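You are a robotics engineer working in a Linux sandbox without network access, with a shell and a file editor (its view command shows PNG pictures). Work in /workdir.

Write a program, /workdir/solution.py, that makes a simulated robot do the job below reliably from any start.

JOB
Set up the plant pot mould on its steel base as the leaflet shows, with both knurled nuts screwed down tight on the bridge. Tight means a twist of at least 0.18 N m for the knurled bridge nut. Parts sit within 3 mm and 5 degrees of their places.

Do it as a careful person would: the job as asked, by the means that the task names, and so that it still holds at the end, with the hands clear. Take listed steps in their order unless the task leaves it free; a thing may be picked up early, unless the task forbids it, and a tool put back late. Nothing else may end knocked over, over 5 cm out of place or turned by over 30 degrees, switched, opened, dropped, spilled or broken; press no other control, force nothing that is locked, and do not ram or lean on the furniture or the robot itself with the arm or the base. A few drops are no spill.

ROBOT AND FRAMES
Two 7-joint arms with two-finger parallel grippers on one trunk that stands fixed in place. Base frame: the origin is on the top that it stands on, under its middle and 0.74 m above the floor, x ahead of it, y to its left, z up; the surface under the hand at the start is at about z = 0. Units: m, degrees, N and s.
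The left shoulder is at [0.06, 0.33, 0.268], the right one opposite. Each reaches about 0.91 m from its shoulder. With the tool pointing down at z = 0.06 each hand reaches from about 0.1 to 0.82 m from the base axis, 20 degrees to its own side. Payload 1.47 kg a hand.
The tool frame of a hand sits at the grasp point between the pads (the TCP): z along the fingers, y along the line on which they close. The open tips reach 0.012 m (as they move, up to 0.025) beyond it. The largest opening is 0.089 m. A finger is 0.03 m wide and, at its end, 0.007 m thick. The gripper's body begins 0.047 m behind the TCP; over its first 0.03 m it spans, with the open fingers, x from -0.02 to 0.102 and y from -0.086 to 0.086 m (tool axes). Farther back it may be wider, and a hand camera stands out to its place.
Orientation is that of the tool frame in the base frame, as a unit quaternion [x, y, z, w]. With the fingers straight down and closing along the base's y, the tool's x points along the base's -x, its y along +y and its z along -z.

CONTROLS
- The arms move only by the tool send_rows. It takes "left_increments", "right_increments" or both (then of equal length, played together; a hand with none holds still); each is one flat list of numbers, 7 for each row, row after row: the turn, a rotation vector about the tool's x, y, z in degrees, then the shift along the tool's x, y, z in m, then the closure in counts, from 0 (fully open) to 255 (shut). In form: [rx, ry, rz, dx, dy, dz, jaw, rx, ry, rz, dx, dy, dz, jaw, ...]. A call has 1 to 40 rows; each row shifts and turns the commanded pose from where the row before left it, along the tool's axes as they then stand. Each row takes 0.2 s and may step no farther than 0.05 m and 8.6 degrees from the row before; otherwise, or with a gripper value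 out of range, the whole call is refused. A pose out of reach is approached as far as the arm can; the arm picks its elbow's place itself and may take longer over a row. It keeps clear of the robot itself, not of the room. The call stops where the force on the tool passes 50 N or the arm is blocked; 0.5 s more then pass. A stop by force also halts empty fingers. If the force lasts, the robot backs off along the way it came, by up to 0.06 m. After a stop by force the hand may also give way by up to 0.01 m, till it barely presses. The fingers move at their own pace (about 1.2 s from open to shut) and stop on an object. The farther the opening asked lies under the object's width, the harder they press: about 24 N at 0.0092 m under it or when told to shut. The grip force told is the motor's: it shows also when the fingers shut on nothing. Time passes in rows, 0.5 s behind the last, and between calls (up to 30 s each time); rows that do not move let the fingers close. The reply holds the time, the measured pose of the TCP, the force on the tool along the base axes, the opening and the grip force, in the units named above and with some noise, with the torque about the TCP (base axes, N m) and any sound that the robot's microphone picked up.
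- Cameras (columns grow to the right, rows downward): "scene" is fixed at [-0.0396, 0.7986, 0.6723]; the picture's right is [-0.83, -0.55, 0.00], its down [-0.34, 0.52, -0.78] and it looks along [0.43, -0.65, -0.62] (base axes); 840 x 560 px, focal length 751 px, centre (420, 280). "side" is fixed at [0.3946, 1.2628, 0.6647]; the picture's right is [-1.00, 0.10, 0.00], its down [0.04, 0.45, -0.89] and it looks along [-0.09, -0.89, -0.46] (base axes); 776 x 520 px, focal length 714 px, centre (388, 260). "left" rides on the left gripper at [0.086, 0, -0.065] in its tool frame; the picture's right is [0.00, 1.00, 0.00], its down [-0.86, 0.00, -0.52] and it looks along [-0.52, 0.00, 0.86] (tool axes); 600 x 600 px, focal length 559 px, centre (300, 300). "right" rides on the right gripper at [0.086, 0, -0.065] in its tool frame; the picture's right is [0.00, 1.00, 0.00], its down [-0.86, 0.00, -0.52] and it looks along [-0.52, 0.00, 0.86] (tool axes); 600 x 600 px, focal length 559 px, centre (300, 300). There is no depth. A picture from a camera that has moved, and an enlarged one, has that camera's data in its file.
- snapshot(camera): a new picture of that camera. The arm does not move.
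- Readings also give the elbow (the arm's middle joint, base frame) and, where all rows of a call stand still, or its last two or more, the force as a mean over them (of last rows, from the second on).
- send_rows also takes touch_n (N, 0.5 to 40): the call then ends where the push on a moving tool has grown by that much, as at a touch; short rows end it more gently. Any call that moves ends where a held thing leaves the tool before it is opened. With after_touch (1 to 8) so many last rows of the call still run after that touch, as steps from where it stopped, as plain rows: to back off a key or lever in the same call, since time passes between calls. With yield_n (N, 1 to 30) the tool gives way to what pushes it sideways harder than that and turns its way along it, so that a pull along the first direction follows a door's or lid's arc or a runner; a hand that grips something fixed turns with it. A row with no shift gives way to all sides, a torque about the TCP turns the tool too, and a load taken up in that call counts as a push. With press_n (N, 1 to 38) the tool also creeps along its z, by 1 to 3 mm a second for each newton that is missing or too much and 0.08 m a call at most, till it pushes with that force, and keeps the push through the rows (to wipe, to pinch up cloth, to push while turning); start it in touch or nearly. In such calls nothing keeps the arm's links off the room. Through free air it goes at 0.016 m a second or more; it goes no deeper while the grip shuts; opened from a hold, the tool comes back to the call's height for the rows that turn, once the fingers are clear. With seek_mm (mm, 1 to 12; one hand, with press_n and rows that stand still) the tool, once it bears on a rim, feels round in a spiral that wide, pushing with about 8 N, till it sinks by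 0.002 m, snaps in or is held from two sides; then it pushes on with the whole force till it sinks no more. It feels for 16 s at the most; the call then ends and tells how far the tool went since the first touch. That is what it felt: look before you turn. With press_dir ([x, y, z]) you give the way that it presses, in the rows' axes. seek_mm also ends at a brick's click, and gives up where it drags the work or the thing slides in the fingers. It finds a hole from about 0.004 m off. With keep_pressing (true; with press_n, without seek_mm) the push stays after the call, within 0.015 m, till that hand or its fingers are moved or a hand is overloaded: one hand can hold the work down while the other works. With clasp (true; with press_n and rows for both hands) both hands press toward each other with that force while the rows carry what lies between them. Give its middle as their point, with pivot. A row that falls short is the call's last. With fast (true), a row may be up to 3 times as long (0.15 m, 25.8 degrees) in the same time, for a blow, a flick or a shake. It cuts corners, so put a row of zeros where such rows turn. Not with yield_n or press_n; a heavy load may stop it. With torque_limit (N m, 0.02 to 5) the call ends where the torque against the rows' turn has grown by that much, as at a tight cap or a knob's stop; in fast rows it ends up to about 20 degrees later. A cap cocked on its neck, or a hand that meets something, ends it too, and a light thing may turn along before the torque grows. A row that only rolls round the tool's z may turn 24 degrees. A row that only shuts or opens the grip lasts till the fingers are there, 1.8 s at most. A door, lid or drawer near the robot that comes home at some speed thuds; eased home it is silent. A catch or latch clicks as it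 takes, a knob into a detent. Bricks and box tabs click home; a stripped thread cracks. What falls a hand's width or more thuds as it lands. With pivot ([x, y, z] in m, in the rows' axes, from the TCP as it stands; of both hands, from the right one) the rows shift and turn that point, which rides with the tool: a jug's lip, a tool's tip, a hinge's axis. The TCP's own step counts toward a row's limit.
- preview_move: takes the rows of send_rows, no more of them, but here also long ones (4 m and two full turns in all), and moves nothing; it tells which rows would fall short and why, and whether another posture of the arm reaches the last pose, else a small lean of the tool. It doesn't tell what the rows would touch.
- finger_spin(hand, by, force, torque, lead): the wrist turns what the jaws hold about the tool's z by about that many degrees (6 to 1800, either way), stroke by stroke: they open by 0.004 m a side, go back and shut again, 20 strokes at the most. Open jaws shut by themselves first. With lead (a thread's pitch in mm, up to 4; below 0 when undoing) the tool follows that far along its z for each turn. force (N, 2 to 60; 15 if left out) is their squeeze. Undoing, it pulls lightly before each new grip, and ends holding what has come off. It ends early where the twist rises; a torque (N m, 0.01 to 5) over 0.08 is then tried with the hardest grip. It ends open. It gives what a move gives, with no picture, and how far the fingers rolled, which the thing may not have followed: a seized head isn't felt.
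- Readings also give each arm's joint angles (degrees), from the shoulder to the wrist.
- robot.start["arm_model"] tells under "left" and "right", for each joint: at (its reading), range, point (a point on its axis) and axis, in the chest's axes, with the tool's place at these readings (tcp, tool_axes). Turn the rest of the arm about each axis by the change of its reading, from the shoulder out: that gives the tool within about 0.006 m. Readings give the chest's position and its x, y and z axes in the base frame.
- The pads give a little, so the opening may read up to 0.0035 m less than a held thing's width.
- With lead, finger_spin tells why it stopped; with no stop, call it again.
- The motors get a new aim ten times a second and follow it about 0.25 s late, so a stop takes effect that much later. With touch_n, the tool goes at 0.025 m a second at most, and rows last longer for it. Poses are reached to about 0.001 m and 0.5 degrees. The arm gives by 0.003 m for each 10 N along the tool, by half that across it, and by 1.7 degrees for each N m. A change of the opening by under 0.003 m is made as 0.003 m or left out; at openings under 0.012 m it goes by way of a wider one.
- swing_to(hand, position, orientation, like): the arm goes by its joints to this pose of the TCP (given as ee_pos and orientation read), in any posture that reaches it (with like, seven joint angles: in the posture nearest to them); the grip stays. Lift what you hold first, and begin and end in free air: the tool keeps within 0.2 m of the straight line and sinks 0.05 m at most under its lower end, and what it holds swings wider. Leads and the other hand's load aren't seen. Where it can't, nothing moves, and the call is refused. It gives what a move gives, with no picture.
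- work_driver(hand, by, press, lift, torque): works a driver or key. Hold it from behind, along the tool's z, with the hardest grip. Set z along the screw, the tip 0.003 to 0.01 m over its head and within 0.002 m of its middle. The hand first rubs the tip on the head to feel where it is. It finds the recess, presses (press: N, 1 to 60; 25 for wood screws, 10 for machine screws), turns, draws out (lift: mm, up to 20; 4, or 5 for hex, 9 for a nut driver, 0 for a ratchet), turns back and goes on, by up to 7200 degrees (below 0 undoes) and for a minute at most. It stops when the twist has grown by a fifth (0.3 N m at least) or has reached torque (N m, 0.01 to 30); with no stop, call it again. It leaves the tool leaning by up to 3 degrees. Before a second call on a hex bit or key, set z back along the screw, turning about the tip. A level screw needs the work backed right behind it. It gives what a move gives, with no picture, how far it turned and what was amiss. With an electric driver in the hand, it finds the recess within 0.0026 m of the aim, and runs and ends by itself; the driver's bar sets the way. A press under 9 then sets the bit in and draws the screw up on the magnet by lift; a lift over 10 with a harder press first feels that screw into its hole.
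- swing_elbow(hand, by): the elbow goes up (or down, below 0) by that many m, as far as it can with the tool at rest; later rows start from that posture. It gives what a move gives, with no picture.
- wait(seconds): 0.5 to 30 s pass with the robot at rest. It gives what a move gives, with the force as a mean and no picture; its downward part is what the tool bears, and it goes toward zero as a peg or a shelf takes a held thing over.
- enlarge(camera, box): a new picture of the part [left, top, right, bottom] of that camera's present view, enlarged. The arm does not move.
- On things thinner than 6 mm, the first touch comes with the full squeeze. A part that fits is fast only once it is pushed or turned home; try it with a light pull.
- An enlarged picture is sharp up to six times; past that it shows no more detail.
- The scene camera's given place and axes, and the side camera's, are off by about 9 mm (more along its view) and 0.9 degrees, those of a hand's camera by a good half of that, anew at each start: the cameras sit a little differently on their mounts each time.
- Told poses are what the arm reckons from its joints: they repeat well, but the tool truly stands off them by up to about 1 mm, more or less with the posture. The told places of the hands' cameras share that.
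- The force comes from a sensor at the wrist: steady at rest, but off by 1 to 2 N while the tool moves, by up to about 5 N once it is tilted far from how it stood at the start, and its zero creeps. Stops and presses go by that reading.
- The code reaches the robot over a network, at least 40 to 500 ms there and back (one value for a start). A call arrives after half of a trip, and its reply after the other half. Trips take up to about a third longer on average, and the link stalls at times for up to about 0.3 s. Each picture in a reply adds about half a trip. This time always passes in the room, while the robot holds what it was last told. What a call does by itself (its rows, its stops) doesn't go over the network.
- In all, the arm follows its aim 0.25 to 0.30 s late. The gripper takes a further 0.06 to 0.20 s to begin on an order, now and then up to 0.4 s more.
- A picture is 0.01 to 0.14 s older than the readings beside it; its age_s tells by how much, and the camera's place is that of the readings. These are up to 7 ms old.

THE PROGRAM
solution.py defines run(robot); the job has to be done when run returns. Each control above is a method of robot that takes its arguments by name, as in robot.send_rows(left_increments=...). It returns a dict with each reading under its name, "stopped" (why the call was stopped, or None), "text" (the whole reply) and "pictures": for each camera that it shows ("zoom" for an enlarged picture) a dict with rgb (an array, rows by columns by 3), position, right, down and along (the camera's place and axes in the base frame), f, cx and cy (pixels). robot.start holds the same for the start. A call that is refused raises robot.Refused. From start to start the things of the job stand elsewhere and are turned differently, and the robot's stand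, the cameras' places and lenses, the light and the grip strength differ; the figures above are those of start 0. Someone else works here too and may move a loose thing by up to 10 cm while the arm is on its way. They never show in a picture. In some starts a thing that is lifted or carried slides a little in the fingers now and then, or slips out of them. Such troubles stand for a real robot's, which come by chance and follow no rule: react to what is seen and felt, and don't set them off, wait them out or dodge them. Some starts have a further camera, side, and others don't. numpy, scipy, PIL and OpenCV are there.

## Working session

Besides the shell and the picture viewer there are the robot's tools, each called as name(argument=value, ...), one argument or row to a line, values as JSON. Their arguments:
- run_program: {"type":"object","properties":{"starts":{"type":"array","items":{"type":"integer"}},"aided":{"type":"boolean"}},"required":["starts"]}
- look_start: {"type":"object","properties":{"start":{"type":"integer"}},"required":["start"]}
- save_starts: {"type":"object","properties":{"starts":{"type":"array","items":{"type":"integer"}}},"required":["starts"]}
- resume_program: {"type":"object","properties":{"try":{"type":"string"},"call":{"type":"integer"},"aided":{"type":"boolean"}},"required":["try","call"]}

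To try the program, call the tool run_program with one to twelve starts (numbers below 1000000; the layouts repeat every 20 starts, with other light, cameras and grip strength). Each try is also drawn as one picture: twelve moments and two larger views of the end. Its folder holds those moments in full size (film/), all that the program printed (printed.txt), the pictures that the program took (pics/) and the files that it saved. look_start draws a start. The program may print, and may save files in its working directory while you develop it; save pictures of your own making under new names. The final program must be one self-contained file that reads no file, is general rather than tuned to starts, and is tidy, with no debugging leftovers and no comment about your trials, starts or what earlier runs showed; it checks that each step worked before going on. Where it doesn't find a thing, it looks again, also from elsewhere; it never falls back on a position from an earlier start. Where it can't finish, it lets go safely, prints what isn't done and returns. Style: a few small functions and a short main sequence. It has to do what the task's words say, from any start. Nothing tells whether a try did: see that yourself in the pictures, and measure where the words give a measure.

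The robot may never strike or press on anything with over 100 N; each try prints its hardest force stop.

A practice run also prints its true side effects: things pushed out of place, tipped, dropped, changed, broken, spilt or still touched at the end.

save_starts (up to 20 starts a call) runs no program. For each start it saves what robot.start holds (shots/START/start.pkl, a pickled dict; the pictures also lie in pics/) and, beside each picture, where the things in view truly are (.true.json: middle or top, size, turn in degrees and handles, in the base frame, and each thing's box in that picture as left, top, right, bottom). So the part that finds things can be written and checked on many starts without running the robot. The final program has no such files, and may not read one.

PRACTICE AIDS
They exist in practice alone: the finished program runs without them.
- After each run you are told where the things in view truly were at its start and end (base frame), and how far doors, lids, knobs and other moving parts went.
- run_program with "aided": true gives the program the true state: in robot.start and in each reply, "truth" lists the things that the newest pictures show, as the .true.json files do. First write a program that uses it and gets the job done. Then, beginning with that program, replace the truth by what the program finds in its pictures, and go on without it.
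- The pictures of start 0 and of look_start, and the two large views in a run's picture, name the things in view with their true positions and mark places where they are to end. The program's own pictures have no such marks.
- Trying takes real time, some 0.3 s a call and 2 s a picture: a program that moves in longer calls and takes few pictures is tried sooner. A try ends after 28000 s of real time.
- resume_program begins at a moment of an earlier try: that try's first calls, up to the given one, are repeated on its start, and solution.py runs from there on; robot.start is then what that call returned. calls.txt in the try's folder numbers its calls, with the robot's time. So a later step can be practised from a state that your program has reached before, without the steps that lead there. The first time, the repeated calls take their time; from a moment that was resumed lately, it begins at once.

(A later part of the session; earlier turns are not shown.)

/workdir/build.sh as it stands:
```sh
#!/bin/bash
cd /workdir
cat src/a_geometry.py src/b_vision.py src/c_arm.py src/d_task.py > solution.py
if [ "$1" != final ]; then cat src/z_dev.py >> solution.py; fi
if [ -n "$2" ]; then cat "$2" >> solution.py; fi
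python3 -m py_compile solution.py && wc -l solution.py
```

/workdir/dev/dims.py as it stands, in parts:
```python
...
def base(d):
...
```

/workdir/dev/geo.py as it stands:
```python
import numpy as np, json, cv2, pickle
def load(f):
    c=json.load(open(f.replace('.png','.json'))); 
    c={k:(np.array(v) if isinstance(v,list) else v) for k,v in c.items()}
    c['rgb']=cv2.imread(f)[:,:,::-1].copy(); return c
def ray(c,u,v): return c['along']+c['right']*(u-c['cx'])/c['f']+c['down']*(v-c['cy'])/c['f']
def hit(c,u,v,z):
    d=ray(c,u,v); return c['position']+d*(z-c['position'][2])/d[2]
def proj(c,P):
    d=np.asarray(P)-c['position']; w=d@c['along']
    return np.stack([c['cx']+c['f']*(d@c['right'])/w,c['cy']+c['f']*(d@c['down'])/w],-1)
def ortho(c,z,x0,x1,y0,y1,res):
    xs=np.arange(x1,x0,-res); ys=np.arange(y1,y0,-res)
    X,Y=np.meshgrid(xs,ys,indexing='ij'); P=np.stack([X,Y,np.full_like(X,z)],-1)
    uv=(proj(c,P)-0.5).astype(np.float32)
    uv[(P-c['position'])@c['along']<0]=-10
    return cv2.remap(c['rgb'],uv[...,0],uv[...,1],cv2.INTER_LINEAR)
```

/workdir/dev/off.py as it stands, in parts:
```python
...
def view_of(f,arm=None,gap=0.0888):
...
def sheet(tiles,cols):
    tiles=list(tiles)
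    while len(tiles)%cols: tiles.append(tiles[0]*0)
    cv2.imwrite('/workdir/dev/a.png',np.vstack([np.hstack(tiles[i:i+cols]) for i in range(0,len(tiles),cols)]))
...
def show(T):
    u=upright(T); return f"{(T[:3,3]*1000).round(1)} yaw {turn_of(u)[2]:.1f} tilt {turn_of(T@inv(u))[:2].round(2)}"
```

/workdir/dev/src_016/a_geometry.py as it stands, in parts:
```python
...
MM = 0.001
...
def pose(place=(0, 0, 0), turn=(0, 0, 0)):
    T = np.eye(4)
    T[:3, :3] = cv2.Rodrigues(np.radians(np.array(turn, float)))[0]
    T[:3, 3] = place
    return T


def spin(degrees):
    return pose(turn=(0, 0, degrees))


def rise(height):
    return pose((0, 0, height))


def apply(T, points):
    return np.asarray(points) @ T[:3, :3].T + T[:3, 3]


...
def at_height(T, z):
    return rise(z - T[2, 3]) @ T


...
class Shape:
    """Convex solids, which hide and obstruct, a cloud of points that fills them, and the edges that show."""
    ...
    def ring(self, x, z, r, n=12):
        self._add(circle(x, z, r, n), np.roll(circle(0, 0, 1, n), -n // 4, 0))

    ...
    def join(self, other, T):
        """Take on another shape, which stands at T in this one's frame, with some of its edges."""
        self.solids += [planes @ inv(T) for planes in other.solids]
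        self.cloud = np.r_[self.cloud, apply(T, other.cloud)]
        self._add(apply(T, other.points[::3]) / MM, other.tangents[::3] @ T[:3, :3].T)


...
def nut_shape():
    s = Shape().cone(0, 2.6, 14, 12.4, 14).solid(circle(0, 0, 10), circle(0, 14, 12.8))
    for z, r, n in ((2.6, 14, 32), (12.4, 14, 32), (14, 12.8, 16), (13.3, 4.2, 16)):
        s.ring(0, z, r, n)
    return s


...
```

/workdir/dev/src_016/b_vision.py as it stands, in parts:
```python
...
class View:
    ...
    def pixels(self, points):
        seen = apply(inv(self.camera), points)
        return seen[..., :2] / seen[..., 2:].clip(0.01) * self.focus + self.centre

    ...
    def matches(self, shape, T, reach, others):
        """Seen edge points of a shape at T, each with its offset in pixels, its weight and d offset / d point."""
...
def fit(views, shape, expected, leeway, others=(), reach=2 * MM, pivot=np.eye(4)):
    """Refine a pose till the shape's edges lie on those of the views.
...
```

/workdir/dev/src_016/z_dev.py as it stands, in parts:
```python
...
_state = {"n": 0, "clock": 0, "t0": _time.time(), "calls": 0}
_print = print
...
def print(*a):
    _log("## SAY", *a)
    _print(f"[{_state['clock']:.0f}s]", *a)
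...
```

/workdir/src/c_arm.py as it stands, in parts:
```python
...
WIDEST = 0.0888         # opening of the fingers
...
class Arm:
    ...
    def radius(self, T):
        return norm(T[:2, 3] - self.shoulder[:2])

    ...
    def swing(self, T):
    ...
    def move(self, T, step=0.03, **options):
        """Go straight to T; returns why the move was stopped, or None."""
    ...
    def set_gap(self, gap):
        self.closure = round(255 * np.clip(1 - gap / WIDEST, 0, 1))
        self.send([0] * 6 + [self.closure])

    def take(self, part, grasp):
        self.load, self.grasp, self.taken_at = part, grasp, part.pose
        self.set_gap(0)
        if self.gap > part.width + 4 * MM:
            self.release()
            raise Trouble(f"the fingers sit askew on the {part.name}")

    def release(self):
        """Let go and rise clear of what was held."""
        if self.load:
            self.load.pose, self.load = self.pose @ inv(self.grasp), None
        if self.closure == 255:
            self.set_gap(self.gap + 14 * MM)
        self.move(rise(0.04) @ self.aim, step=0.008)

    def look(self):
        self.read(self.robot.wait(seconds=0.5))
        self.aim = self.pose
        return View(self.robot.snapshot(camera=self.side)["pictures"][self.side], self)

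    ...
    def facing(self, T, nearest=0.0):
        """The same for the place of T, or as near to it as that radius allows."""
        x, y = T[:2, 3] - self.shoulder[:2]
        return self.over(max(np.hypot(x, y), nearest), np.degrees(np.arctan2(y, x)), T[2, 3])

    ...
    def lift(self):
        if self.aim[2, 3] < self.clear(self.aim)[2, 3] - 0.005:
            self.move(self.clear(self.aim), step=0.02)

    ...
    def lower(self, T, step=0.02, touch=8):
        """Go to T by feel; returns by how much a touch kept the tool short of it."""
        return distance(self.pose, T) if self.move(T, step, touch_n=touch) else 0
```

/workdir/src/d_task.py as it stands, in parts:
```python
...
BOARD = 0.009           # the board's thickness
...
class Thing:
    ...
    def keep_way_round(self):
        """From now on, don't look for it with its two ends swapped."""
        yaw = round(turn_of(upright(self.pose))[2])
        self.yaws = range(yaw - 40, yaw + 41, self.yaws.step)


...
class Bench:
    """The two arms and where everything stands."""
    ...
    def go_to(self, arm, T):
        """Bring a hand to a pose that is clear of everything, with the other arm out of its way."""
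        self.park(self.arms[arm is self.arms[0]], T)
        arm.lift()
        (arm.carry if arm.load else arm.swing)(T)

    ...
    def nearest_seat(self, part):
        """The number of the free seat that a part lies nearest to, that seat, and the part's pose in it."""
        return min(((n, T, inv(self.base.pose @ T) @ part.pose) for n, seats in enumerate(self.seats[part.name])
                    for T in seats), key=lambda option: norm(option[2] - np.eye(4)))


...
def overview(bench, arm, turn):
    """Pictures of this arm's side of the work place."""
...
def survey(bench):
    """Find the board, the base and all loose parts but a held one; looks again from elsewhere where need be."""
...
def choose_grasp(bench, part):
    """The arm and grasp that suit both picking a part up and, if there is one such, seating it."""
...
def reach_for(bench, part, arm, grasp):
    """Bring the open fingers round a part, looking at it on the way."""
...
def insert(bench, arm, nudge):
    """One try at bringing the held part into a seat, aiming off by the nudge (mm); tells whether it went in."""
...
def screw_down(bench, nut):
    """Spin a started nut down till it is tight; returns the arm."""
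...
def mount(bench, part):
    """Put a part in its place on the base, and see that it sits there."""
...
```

```bash
cd /workdir && tail -5 runs/023_start14/calls.txt; python3 - <<'EOF'
import pickle,numpy as np
for s in (0,14):
    d=pickle.load(open(f'/workdir/shots/{s}/start.pkl','rb'))
    print([k for k in d], d['chest position'])
    print(d['arm_model']['left']['range'], np.round(d['arm_model']['left']['point'],3).tolist(), d['arm_model']['left']['tcp'])
EOF
cat > dev/resume.py <<'EOF'


def resumed(robot, folder, mounted=0):
    """dev: a Bench for a resumed run"""
    import glob
    first = _pk.load(open("/workdir/shots/0/start.pkl", "rb"))
    now = dict(robot.start)
    for k in ("arm_model", "pictures"):
        robot.start[k] = first[k]
    bench = Bench(robot)
    for f in sorted(glob.glob(f"/workdir/runs/{folder}/v*.pkl"))[:19]:
        d = _pk.load(open(f, "rb"))
        bench.arms[d["side"] == "right"].mount = d["mount"]
    for arm in bench.arms:
        arm.calibrated = True
        arm.closure = round(255 * (1 - arm.gap / WIDEST))
    if mounted:
        F = _pk.load(open(f"/workdir/runs/{folder}/fits.pkl", "rb"))
        last, k = {}, 0
        for f in F:
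            if f.get("held"): continue
            while f["name"] == "base" and len(bench.base.shape.solids) < f["solids"] and k < mounted:
                part = bench.loose[0]; k += 1
                bench.base.pose, part.pose = last["base"], last[part.name]
                number, seat, error = bench.nearest_seat(part)
                bench.base.shape.join(part.shape, seat)
                bench.loose.remove(part)
                del bench.seats[part.name][number]
            last[f["name"]] = f["T"]
        bench.base.pose = last["base"]
        bench.base.keep_way_round()
    return bench
EOF
cat dev/resume.py - > dev/exp.py <<'EOF'


def run(robot):
    bench = resumed(robot, "023_start14", 6)
    survey(bench)
    part = bench.loose[0]
    arm = bench.arms[1]
    middle = arm.facing(part.pose)
    for yaw in (-120, 0, 120):
        bench.go_to(arm, at_height(middle @ spin(yaw), 0.27)) if yaw == -120 else None
        arm.swing(at_height(middle @ spin(yaw), 0.16))
        arm.look()
    mount(bench, part)
EOF
./build.sh dev dev/exp.py
```

```text
533 1381.5 s send_rows
534 1382.9 s send_rows
535 1386.3 s send_rows
536 1387.5 s send_rows
537 1389.3 s send_rows
['stopped', 'text', 'clock', 'left_ee_pos', 'left_orientation', 'left_contact_force', 'left_wrist_torque', 'left_finger_gap', 'left_gripper_force', 'left_joint angles', 'left_elbow', 'right_ee_pos', 'right_orientation', 'right_contact_force', 'right_wrist_torque', 'right_finger_gap', 'right_gripper_force', 'right_joint angles', 'right_elbow', 'chest position', 'chest axes', 'pictures', 'arm_model'] [0.0, -0.0001, 0.268]
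[[-175.0, 175.0], [-116.0, 118.0], [-175.0, 175.0], [-3.0, 181.0], [-175.0, 175.0], [-95.0, 178.0], [-175.0, 175.0]] [[0.06, 0.33, 0.0], [0.06, 0.33, 0.0], [0.009, 0.376, 0.285], [0.049, 0.345, 0.297], [0.324, 0.128, 0.32], [0.324, 0.128, 0.32], [0.383, 0.08, 0.223]] [0.3831, 0.0806, 0.0731]
['stopped', 'text', 'clock', 'left_ee_pos', 'left_orientation', 'left_contact_force', 'left_wrist_torque', 'left_finger_gap', 'left_gripper_force', 'left_joint angles', 'left_elbow', 'right_ee_pos', 'right_orientation', 'right_contact_force', 'right_wrist_torque', 'right_finger_gap', 'right_gripper_force', 'right_joint angles', 'right_elbow', 'chest position', 'chest axes', 'pictures', 'arm_model'] [0.0002, 0.0, 0.2681]
[[-175.0, 175.0], [-116.0, 118.0], [-175.0, 175.0], [-3.0, 181.0], [-175.0, 175.0], [-95.0, 178.0], [-175.0, 175.0]] [[0.06, 0.33, 0.0], [0.06, 0.33, 0.0], [-0.013, 0.382, 0.279], [0.033, 0.363, 0.295], [0.353, 0.22, 0.268], [0.353, 0.22, 0.268], [0.422, 0.188, 0.171]] [0.4217, 0.1884, 0.0209]
1177 solution.py
```

resume_program(
  try="023_start14",
  call=537,
)

```text
start 14: the program crashed; ended at 1572 s after 108 calls; force stops 0; side effects: pm nut0 is still touched; picture: runs/024_start14/film.png
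truly, at the start (base frame, m): steel mould base middle [0.199, 0.165, 0.061], turned -19.0 degrees; silicone mould half middle [0.279, 0.306, 0.037], turned -70.0 degrees; silicone mould half middle [0.279, -0.074, 0.037], turned 75.0 degrees; clamping collar middle [0.453, 0.364, 0.017], turned -88.0 degrees; pot core middle [0.368, -0.24, 0.05], turned -103.0 degrees; core bridge middle [0.429, 0.116, 0.025], turned -90.0 degrees; knurled bridge nut middle [0.486, 0.057, 0.016], turned 172.0 degrees; knurled bridge nut middle [0.49, -0.125, 0.016], turned 127.0 degrees; pot mould leaflet middle [0.63, 0.106, 0.133], turned -91.0 degrees; pot mould work board middle [0.339, 0.116, 0.01], turned -90.0 degrees
truly, at the end (base frame, m): steel mould base middle [0.215, 0.132, 0.062], turned -14.0 degrees; silicone mould half middle [0.21, 0.115, 0.046], turned 166.0 degrees; silicone mould half middle [0.219, 0.15, 0.046], turned -14.0 degrees; clamping collar middle [0.214, 0.132, 0.06], turned 166.0 degrees; pot core middle [0.214, 0.131, 0.071], turned -58.0 degrees; core bridge middle [0.214, 0.131, 0.102], turned -14.0 degrees; knurled bridge nut middle [0.138, 0.15, 0.13], turned -30.0 degrees; knurled bridge nut middle [0.141, 0.151, 0.114], turned 130.0 degrees; pot mould work board middle [0.339, 0.116, 0.01], turned -90.0 degrees; pot mould leaflet middle [0.63, 0.107, 0.133], turned -91.0 degrees
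insert failed nut (0, 0)
insert failed nut (0, 0)
insert failed nut (1.5, 0)
insert failed nut (-1.5, 0)
insert failed nut (0, 1.5)
insert failed nut (0, -1.5)
Traceback (most recent call last):
  File "solution.py", line 1177, in run
    mount(bench, part)
    ~~~~~^^^^^^^^^^^^^
  File "solution.py", line 1001, in mount
    arm = carry_over(bench, part)
  File "solution.py", line 976, in carry_over
    raise Trouble(f"the {part.name} doesn't go in")
<run_path>.Trouble: the nut doesn't go in
```

```bash
cd /workdir && sed -i 's/            last\[f\["name"\]\] = f\["T"\]/            if f["name"] == "base" or f["T"][2, 3] > (0.05 if f["name"] == "bridge" else 0.015): last[f["name"]] = f["T"]/' dev/resume.py && cat dev/resume.py - > dev/exp.py <<'EOF'


def run(robot):
    bench = resumed(robot, "023_start14", 6)
    survey(bench)
    part = bench.loose[0]
    arm, grasp = choose_grasp(bench, part)
    reach_for(bench, part, arm, grasp)
    arm.take(part, grasp)
    for k in range(2):
        if insert(bench, arm, (0, 0)):
            _print("caught")
            arm.release()
            screw_down(bench, part)
            break
EOF
./build.sh dev dev/exp.py; python3 - <<'EOF'
import pickle,cv2,numpy as np,glob
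r='/workdir/runs/024_start14/'
def im(n): return cv2.imdecode(pickle.load(open(r+f'v{n:03d}.pkl','rb'))['png'],1)
ims=[cv2.resize(im(n)[y:y+200,200:400],None,fx=2,fy=2,interpolation=cv2.INTER_CUBIC) for n,y in ((5,110),(6,110),(7,110),(9,250),(10,300),(11,300))]
cv2.imwrite('/workdir/dev/a.png',np.vstack([np.hstack(ims[:3]),np.hstack(ims[3:])]))
EOF
grep "settle.*nut\|hold" runs/024_start14/log.txt | head -20 | cut -c1-150
```

```text
1179 solution.py
[1409s 849r]    settle v4 nut q 0.51 [460.3  30.9   9.1] yaw 0.0 tilt [-0.01  0.06] by [ 0.3  0.9  0.1 -0.   0.1  0. ]
[1409s 850r]    settle v3 nut q 0.67 [461.7  29.8   9. ] yaw 0.0 tilt [0.08 0.03] by [ 1.7 -0.2  0.   0.1  0.   0. ]
[1409s 850r]    settle v2 nut q 0.64 [458.5  31.2   9. ] yaw 0.0 tilt [-0.07  0.05] by [-1.5  1.2  0.  -0.1  0.   0. ]
[1409s 850r]    settle v2 nut q 0.70 [143.  154.6 109. ] yaw 165.6 tilt [ 0.01 -0.09] by [-1.1 -2.4 -0.   0.3  0.1  0. ]
[1409s 850r]    settle v4 nut q 0.53 [143.5 152.7 108.9] yaw 165.6 tilt [-0.06 -0.07] by [-2.1 -0.7 -0.   0.4  0.1  0. ]
[1452s 873r]    settle v8 nut q 0.48 [460.4  30.6   9.1] yaw -0.0 tilt [-0.07 -0.  ] by [-1.3  0.9  0.1 -0.2 -0.  -0. ]
[1463s 880r]    settle v9 nut q 0.76 [460.   31.8   8.8] yaw -0.0 tilt [ 0.02 -0.07] by [-0.4  1.2 -0.3  0.1 -0.1 -0. ]
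[1477s 896r] #  hold v10 nut [ 0.1  1.5  2.  -0.1  0.   0. ] in tool [-1.6 -0.1  2.  -0.   0.1  0. ]
[1480s 900r] #  hold v11 nut [ 0.1  1.   1.6 -0.5 -0.   0. ] in tool [-1.2 -0.1  1.6  0.   0.5  0. ]
[1494s 920r] #  hold v12 nut [ 0.2  0.2  0.4 -2.7 -0.   0. ] in tool [-1.4 -0.2  0.4  0.   2.7  0. ]
[1497s 927r] #  hold v13 nut [ 0.2  0.1  0.4 -2.6 -0.   0. ] in tool [-1.3 -0.2  0.4  0.   2.6  0. ]
[1510s 953r] #  hold v14 nut [ 0.1  1.   1.  -3.2 -0.   0. ] in tool [-2.4 -0.1  1.1  0.   3.2  0. ]
[1514s 956r] #  hold v15 nut [ 0.1  0.8  1.  -3.2 -0.   0. ] in tool [-2.3 -0.1  1.1  0.   3.2  0. ]
[1528s 974r] #  hold v16 nut [ 0.1  1.   0.9 -3.2 -0.   0. ] in tool [-2.4 -0.1  1.   0.   3.2  0. ]
[1531s 977r] #  hold v17 nut [ 0.1  0.9  0.9 -3.3 -0.   0. ] in tool [-2.4 -0.1  1.   0.   3.3  0. ]
[1545s 994r] #  hold v18 nut [ 0.1  1.   0.9 -3.3  0.   0. ] in tool [-2.5 -0.1  1.  -0.   3.3  0. ]
[1548s 998r] #  hold v19 nut [ 0.2  0.9  0.9 -3.4 -0.   0. ] in tool [-2.4 -0.2  1.   0.   3.4  0. ]
[1562s 1015r] #  hold v20 nut [ 0.1  1.  -0.7 -3.9  0.   0. ] in tool [-2.9 -0.1 -0.5 -0.   3.9  0. ]
[1565s 1018r] #  hold v21 nut [ 0.1  0.1 -1.3 -4.6 -0.   0. ] in tool [-2.3 -0.1 -1.2  0.   4.6  0. ]
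```

resume_program(
  try="023_start14",
  call=537,
)

```text
start 14: the program crashed; ended at 1453 s after 28 calls; force stops 0; side effects: none; picture: runs/025_start14/film.png
truly, at the start (base frame, m): steel mould base middle [0.199, 0.165, 0.061], turned -19.0 degrees; silicone mould half middle [0.279, 0.306, 0.037], turned -70.0 degrees; silicone mould half middle [0.279, -0.074, 0.037], turned 75.0 degrees; clamping collar middle [0.453, 0.364, 0.017], turned -88.0 degrees; pot core middle [0.368, -0.24, 0.05], turned -103.0 degrees; core bridge middle [0.429, 0.116, 0.025], turned -90.0 degrees; knurled bridge nut middle [0.486, 0.057, 0.016], turned 172.0 degrees; knurled bridge nut middle [0.49, -0.125, 0.016], turned 127.0 degrees; pot mould leaflet middle [0.63, 0.106, 0.133], turned -91.0 degrees; pot mould work board middle [0.339, 0.116, 0.01], turned -90.0 degrees
truly, at the end (base frame, m): steel mould base middle [0.215, 0.132, 0.062], turned -14.0 degrees; silicone mould half middle [0.21, 0.115, 0.046], turned 166.0 degrees; silicone mould half middle [0.219, 0.15, 0.046], turned -14.0 degrees; clamping collar middle [0.214, 0.132, 0.06], turned 166.0 degrees; pot core middle [0.214, 0.132, 0.071], turned -58.0 degrees; core bridge middle [0.214, 0.131, 0.102], turned -14.0 degrees; knurled bridge nut middle [0.461, 0.03, 0.016], turned 104.0 degrees; knurled bridge nut middle [0.141, 0.151, 0.114], turned 130.0 degrees; pot mould leaflet middle [0.63, 0.107, 0.133], turned -91.0 degrees; pot mould work board middle [0.339, 0.116, 0.01], turned -90.0 degrees
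Traceback (most recent call last):
  File "solution.py", line 1175, in run
    if insert(bench, arm, (0, 0)):
       ~~~~~~^^^^^^^^^^^^^^^^^^^^
  File "solution.py", line 1111, in insert
    r = _insert(bench, arm, nudge)
  File "solution.py", line 954, in insert
    bench.go_to(arm, tool_at(WAY_IN[part.name][0]))
    ~~~~~~~~~~~^^^^^^^^^^^^^^^^^^^^^^^^^^^^^^^^^^^^
  File "solution.py", line 750, in go_to
    arm.lift()
    ~~~~~~~~^^
  File "solution.py", line 637, in lift
    self.move(self.clear(self.aim), step=0.02)
    ~~~~~~~~~^^^^^^^^^^^^^^^^^^^^^^^^^^^^^^^^^
  File "solution.py", line 588, in move
    stopped = self.send(rows, **options)["stopped"]
              ~~~~~~~~~^^^^^^^^^^^^^^^^^
  File "solution.py", line 580, in send
    return self.read(self.robot.send_rows(**{self.side + "_increments": [float(v) for v in rows]}, **options))
           ~~~~~~~~~^^^^^^^^^^^^^^^^^^^^^^^^^^^^^^^^^^^^^^^^^^^^^^^^^^^^^^^^^^^^^^^^^^^^^^^^^^^^^^^^^^^^^^^^^^
  File "solution.py", line 1131, in _rd
    return _read(self, reply)
  File "solution.py", line 521, in read
    raise Trouble(f"the {lost.name} isn't in the fingers")
<run_path>.Trouble: the nut isn't in the fingers
```

View /workdir/dev/a.png

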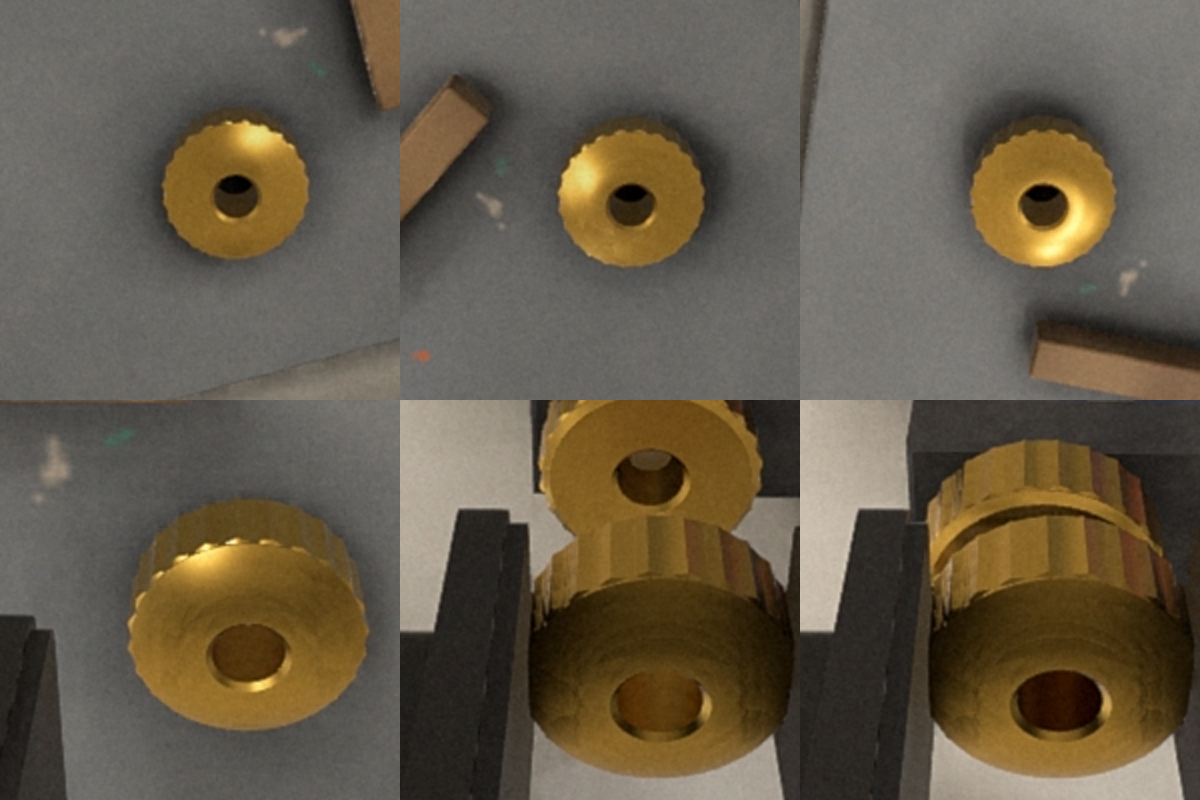

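```bash
cd /workdir && cat dev/resume.py - > dev/exp.py <<'EOF'


def run(robot):
    bench = resumed(robot, "023_start14", 6)
    for _ in range(3):
        try:
            survey(bench)
            part = bench.loose[0]
            arm, grasp = choose_grasp(bench, part)
            reach_for(bench, part, arm, grasp)
            arm.take(part, grasp)
            for k in range(2):
                if insert(bench, arm, (0, 0)):
                    _print("caught")
                    arm.release()
                    screw_down(bench, part)
                    arm.look()
                    return
            return
        except Trouble as why:
            _print(why)
EOF
./build.sh dev dev/exp.py
```

```text
1185 solution.py
```

resume_program(
  try="023_start14",
  call=537,
)

```text
start 14: the program ran to its end; ended at 1489 s after 49 calls; force stops 0; side effects: pm nut0 is still touched; picture: runs/026_start14/film.png
truly, at the start (base frame, m): steel mould base middle [0.199, 0.165, 0.061], turned -19.0 degrees; silicone mould half middle [0.279, 0.306, 0.037], turned -70.0 degrees; silicone mould half middle [0.279, -0.074, 0.037], turned 75.0 degrees; clamping collar middle [0.453, 0.364, 0.017], turned -88.0 degrees; pot core middle [0.368, -0.24, 0.05], turned -103.0 degrees; core bridge middle [0.429, 0.116, 0.025], turned -90.0 degrees; knurled bridge nut middle [0.486, 0.057, 0.016], turned 172.0 degrees; knurled bridge nut middle [0.49, -0.125, 0.016], turned 127.0 degrees; pot mould leaflet middle [0.63, 0.106, 0.133], turned -91.0 degrees; pot mould work board middle [0.339, 0.116, 0.01], turned -90.0 degrees
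truly, at the end (base frame, m): steel mould base middle [0.215, 0.132, 0.062], turned -14.0 degrees; silicone mould half middle [0.21, 0.115, 0.046], turned 166.0 degrees; silicone mould half middle [0.219, 0.15, 0.046], turned -14.0 degrees; clamping collar middle [0.214, 0.132, 0.06], turned 166.0 degrees; pot core middle [0.214, 0.131, 0.071], turned -58.0 degrees; core bridge middle [0.214, 0.131, 0.102], turned -14.0 degrees; knurled bridge nut middle [0.287, 0.113, 0.121], turned 65.0 degrees; knurled bridge nut middle [0.141, 0.151, 0.114], turned 130.0 degrees; pot mould work board middle [0.339, 0.116, 0.01], turned -90.0 degrees; pot mould leaflet middle [0.63, 0.107, 0.133], turned -91.0 degrees
insert failed nut (0, 0)
insert failed nut (0, 0)
```

```bash
cd /workdir && grep -n "find nut" runs/023_start12/log.txt | head -2; awk '$2>100 && $2<150' runs/023_start12/calls.txt | head -20; cat dev/resume.py - > dev/exp.py <<'EOF'


def drop(bench, part, turn, height):
    arm, grasp = choose_grasp(bench, part)
    reach_for(bench, part, arm, grasp)
    arm.take(part, grasp)
    arm.lift()
    T = arm.aim @ pose(turn=turn)
    arm.move(T)
    low = apply(T @ inv(grasp), part.shape.cloud)[:, 2].min()
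    arm.lower(rise(BOARD + height - low) @ T)
    arm.load = None
    arm.set_gap(min(WIDEST, arm.gap + 0.03))
    arm.move(rise(0.06) @ arm.aim)
    arm.lift()


def run(robot):
    bench = resumed(robot, "023_start12")
    survey(bench)
    h1, h2, collar, core, bridge, n1, n2 = bench.loose
    for part, turn, height in ((h1, (0, -55, 0), 0.02), (h2, (50, 0, 0), 0.07), (bridge, (55, 0, 0), 0.05), (core, (0, 0, 0), 0.08), (n1, (0, 0, 0), 0.1)):
        try:
            drop(bench, part, turn, height)
        except Trouble as why:
            _print(why)
    seen = {}
    for arm in bench.arms:
        for view in overview(bench, arm, 0):
            for t in robot.snapshot(camera=arm.side)["truth"]:
                seen[t["name"], tuple(t["centre"])] = t
    for t in seen.values():
        _print(_state["n"] + 1, t)
        if any(k in t["name"] for k in ("base", "board", "leaflet", "collar")): continue
        T = pose(t["centre"])
        arm = min(bench.arms, key=lambda arm: abs(arm.radius(T) - 0.42))
        middle = arm.facing(T, 0.25)
        bench.go_to(arm, at_height(middle @ spin(-120), 0.25))
        arm.set_gap(WIDEST)
        for height, yaws in ((0.25, (-120, 0, 120)), (0.15, (120, 0, -120))):
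            for yaw in yaws:
                arm.swing(at_height(middle @ spin(yaw), height))
                arm.look()
EOF
./build.sh dev dev/exp.py
```

```text
305:[102s 178r] #  find nut [374.8 -57.3   9. ] yaw 0.0 tilt [-0.01  0.01]
309:[102s 179r] #  find nut [ 398.1 -213.2    9. ] yaw 0.0 tilt [-0.01  0.02]
58 100.4 s swing_to
59 101.5 s wait
60 101.7 s snapshot
61 134.2 s swing_to
62 135.9 s swing_to
63 138.0 s send_rows
64 139.1 s wait
65 139.2 s snapshot
66 147.2 s send_rows
67 148.3 s wait
68 148.4 s snapshot
1207 solution.py
```

resume_program(
  try="023_start12",
  call=60,
  aided=true,
)

```text
start 12: the program ran to its end; ended at 515 s after 243 calls; force stops 0; side effects: none; picture: runs/027_start12/film.png
truly, at the start (base frame, m): steel mould base middle [0.249, 0.145, 0.063], turned 76.0 degrees; silicone mould half middle [0.279, 0.306, 0.037], turned -70.0 degrees; silicone mould half middle [0.279, -0.074, 0.037], turned 75.0 degrees; clamping collar middle [0.435, 0.425, 0.017], turned -14.0 degrees; pot core middle [0.47, -0.153, 0.05], turned -68.0 degrees; core bridge middle [0.429, 0.116, 0.025], turned -90.0 degrees; knurled bridge nut middle [0.374, -0.057, 0.016], turned 104.0 degrees; knurled bridge nut middle [0.397, -0.213, 0.016], turned -155.0 degrees; pot mould work board middle [0.339, 0.116, 0.01], turned -90.0 degrees; pot mould leaflet middle [0.629, 0.135, 0.133], turned -89.0 degrees
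truly, at the end (base frame, m): steel mould base middle [0.249, 0.145, 0.063], turned 76.0 degrees; silicone mould half middle [0.274, 0.305, 0.027], turned -71.0 degrees; silicone mould half middle [0.283, -0.052, 0.037], turned 74.0 degrees; clamping collar middle [0.435, 0.425, 0.017], turned -14.0 degrees; pot core middle [0.47, -0.154, 0.05], turned -75.0 degrees; core bridge middle [0.468, 0.116, 0.021], turned -90.0 degrees; knurled bridge nut middle [0.373, -0.056, 0.016], turned 113.0 degrees; knurled bridge nut middle [0.397, -0.213, 0.016], turned -155.0 degrees; pot mould work board middle [0.339, 0.116, 0.01], turned -90.0 degrees; pot mould leaflet middle [0.629, 0.135, 0.133], turned -89.0 degrees
19 {'name': 'steel mould base', 'centre': [0.249, 0.145, 0.063], 'size': [0.2, 0.104, 0.108], 'yaw': 76.0, 'tilt': 0, 'foot_top_z': [0.009, 0.117]}
19 {'name': 'silicone mould half', 'centre': [0.274, 0.305, 0.027], 'size': [0.064, 0.036, 0.056], 'yaw': -71.0, 'tilt': 90, 'foot_top_z': [0.009, 0.045]}
25 {'name': 'silicone mould half', 'centre': [0.283, -0.052, 0.037], 'size': [0.064, 0.036, 0.056], 'yaw': 74.0, 'tilt': 0, 'foot_top_z': [0.009, 0.065]}
31 {'name': 'clamping collar', 'centre': [0.435, 0.425, 0.017], 'size': [0.116, 0.082, 0.016], 'yaw': -14.0, 'tilt': 0, 'foot_top_z': [0.009, 0.025]}
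31 {'name': 'pot core', 'centre': [0.47, -0.154, 0.05], 'size': [0.036, 0.036, 0.082], 'yaw': -75.0, 'tilt': 0, 'foot_top_z': [0.009, 0.091]}
37 {'name': 'core bridge', 'centre': [0.468, 0.116, 0.021], 'size': [0.184, 0.024, 0.012], 'yaw': -90.0, 'tilt': 90, 'foot_top_z': [0.009, 0.033]}
43 {'name': 'knurled bridge nut', 'centre': [0.373, -0.056, 0.016], 'size': [0.028, 0.028, 0.014], 'yaw': 113.0, 'tilt': 0, 'foot_top_z': [0.009, 0.023]}
49 {'name': 'knurled bridge nut', 'centre': [0.397, -0.213, 0.016], 'size': [0.028, 0.028, 0.014], 'yaw': -155.0, 'tilt': 0, 'foot_top_z': [0.009, 0.023]}
55 {'name': 'pot mould leaflet', 'centre': [0.629, 0.135, 0.133], 'size': [0.42, 0.193, 0.265], 'yaw': -89.0, 'tilt': 0, 'foot_top_z': [0.0, 0.265]}
55 {'name': 'pot mould work board', 'centre': [0.339, 0.116, 0.01], 'size': [0.8, 0.34, 0.019], 'yaw': -90.0, 'tilt': 0, 'foot_top_z': [0.0, 0.019]}
```

```bash
cd /workdir && python3 - <<'EOF'
import pickle,cv2,numpy as np,glob
r='/workdir/runs/027_start12/'
def im(n): return cv2.resize(cv2.imdecode(pickle.load(open(r+f'v{n:03d}.pkl','rb'))['png'],1)[:480,60:540],(400,400),interpolation=cv2.INTER_AREA)
ims=[im(n) for n in (19,22,23,24,37,40,41,42,43,46,47,48)]
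cv2.imwrite('/workdir/dev/a.png',np.vstack([np.hstack(ims[i:i+4]) for i in (0,4,8)]))
EOF
```

```text
(no output)
```

View /workdir/dev/a.png

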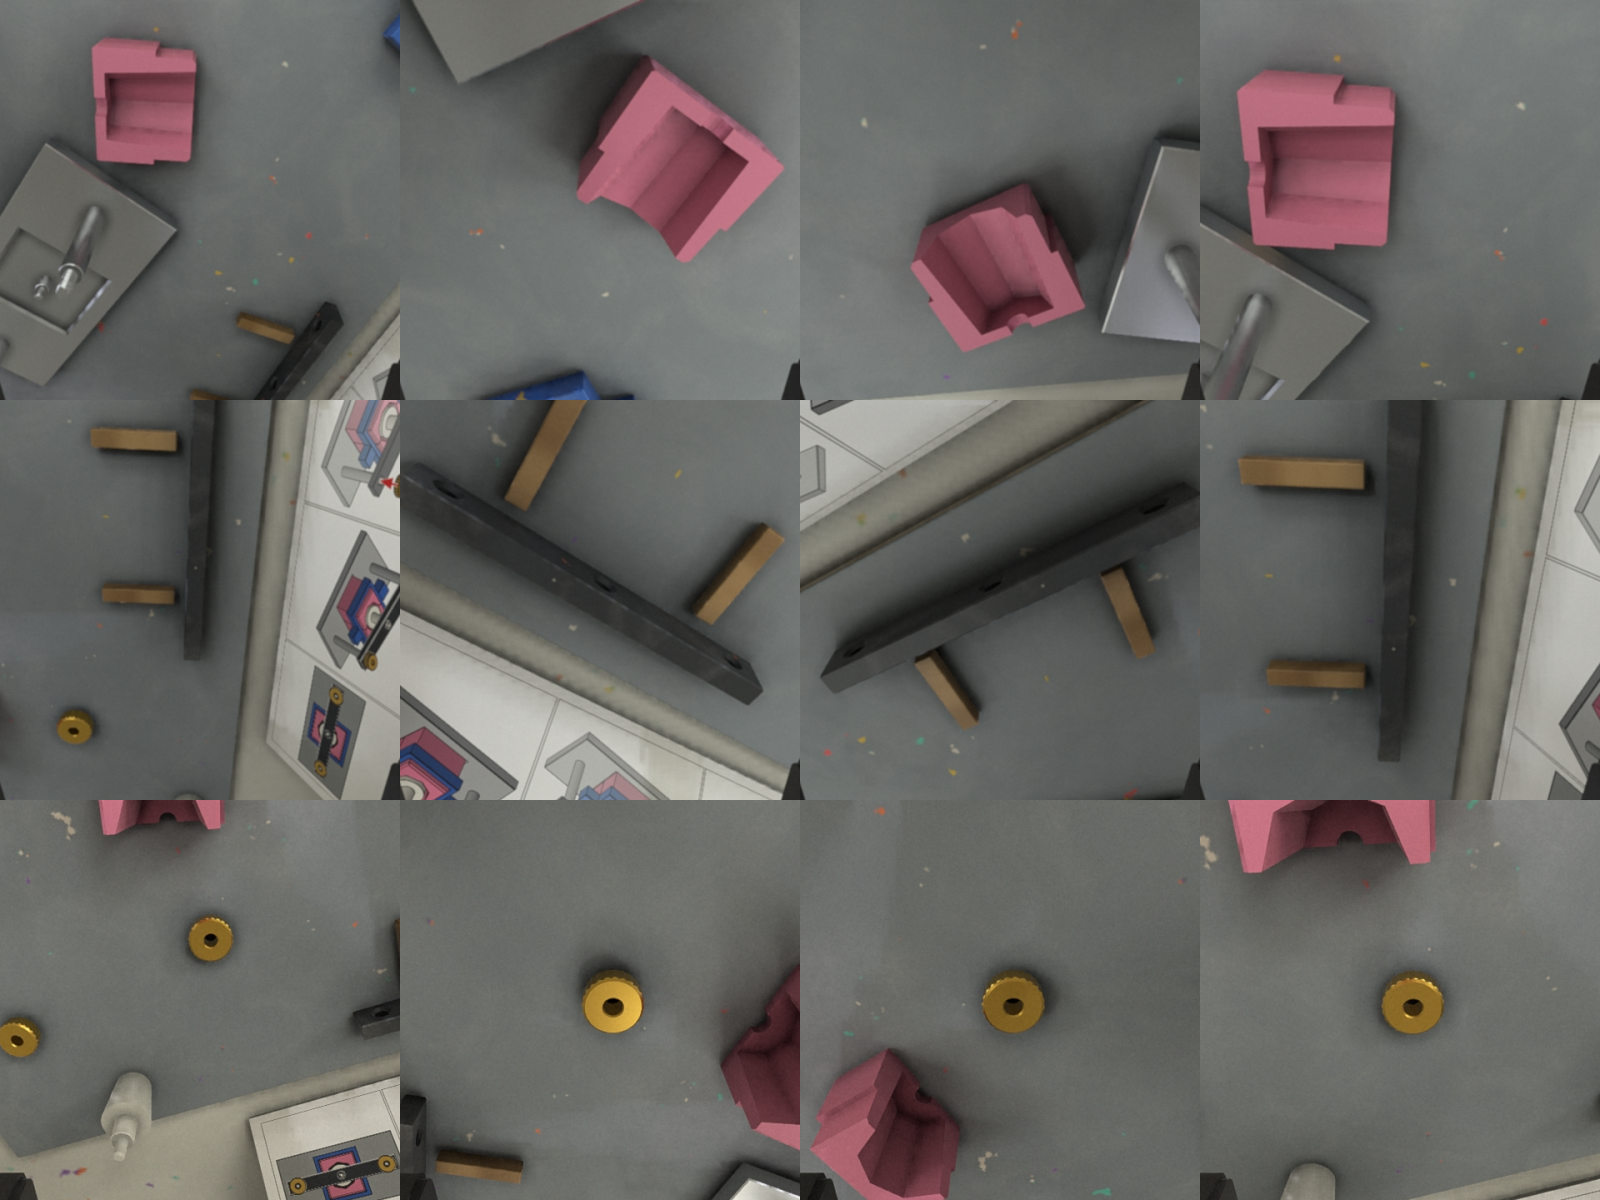

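```bash
cd /workdir/dev && cat > t14.py <<'EOF'
from off import *
sets={'up1':('027_start12',(46,47,48),(0.373,-0.056)),'up2':('027_start12',(52,53,54),(0.397,-0.213)),'flip':('024_start14',(5,6,7),(0.460,0.0305))}
tiles=[]
for k,(r,ns,xy) in sets.items():
    views=[view_of(f'/workdir/runs/{r}/v{n:03d}.pkl') for n in ns]
    T,sh=fit(views,nut_shape(),pose((*xy,BOARD)),[3,3,3,3,3,1],reach=3*MM)
    print(k,show(T),sh)
    for name,z,rr in (('rim',12,14),('cham',14,12.8),('hole',13.3,4.2),('hole2',14,5.2),('low',2.6,14)):
        s=Shape(); s.solids=nut_shape().solids if name=='low' else [np.array([[0,0,1,1.]])]; s.ring(0,z,rr,32)
        U,sh=fit(views,s,T,[.3,.3,2,.1,.1,.1],reach=1.2*MM)
        res=np.concatenate([v.matches(s,U,MM,[])[1]*(1 if 1 else 0) for v in views]); w=np.concatenate([v.matches(s,U,MM,[])[2] for v in views])
        print('  ',name,'z %.2f'%((U[2,3]-BOARD)*1000+z),'share %.2f'%sh,'mean w %.2f'%w.mean(),'radial px %.2f'%np.average(res,weights=w+1e-9))
    for v in views:
        u=v.pixels(apply(T,[(0,0,0.007)]))[0].astype(int)
        tiles.append(cv2.resize(v.rgb[u[1]-50:u[1]+50,u[0]-50:u[0]+50,::-1],None,fx=4,fy=4,interpolation=cv2.INTER_CUBIC))
sheet(tiles,3)
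EOF
python3 t14.py
```

```text
up1 [373.3 -55.8   9.3] yaw -0.0 tilt [-0.  0.] 0.7420579214848957
   rim z 12.47 share 0.81 mean w 0.64 radial px -0.18
   cham z 14.90 share 0.65 mean w 0.42 radial px -0.31
   hole z 13.36 share 0.68 mean w 0.56 radial px -0.24
   hole2 z 15.37 share 0.42 mean w 0.35 radial px 0.24
   low z 3.31 share 0.77 mean w 0.63 radial px 0.01
up2 [ 397.2 -213.     9.3] yaw -0.0 tilt [-0.27  0.09] 0.7038491274342391
   rim z 12.46 share 0.87 mean w 0.65 radial px -0.20
   cham z 14.81 share 0.47 mean w 0.32 radial px -0.24
   hole z 13.24 share 0.87 mean w 0.68 radial px -0.22
   hole2 z 15.33 share 0.41 mean w 0.33 radial px 0.18
   low z 3.22 share 0.70 mean w 0.60 radial px 0.01
flip [460.2  30.3   7.5] yaw -0.0 tilt [0.39 0.37] 0.5553474039536256
   rim z 10.72 share 0.70 mean w 0.52 radial px -0.26
   cham z 13.75 share 0.30 mean w 0.24 radial px -0.10
   hole z 12.68 share 0.68 mean w 0.53 radial px -0.15
   hole2 z 12.66 share 0.16 mean w 0.19 radial px 0.09
   low z 0.93 share 0.68 mean w 0.56 radial px -0.01
```

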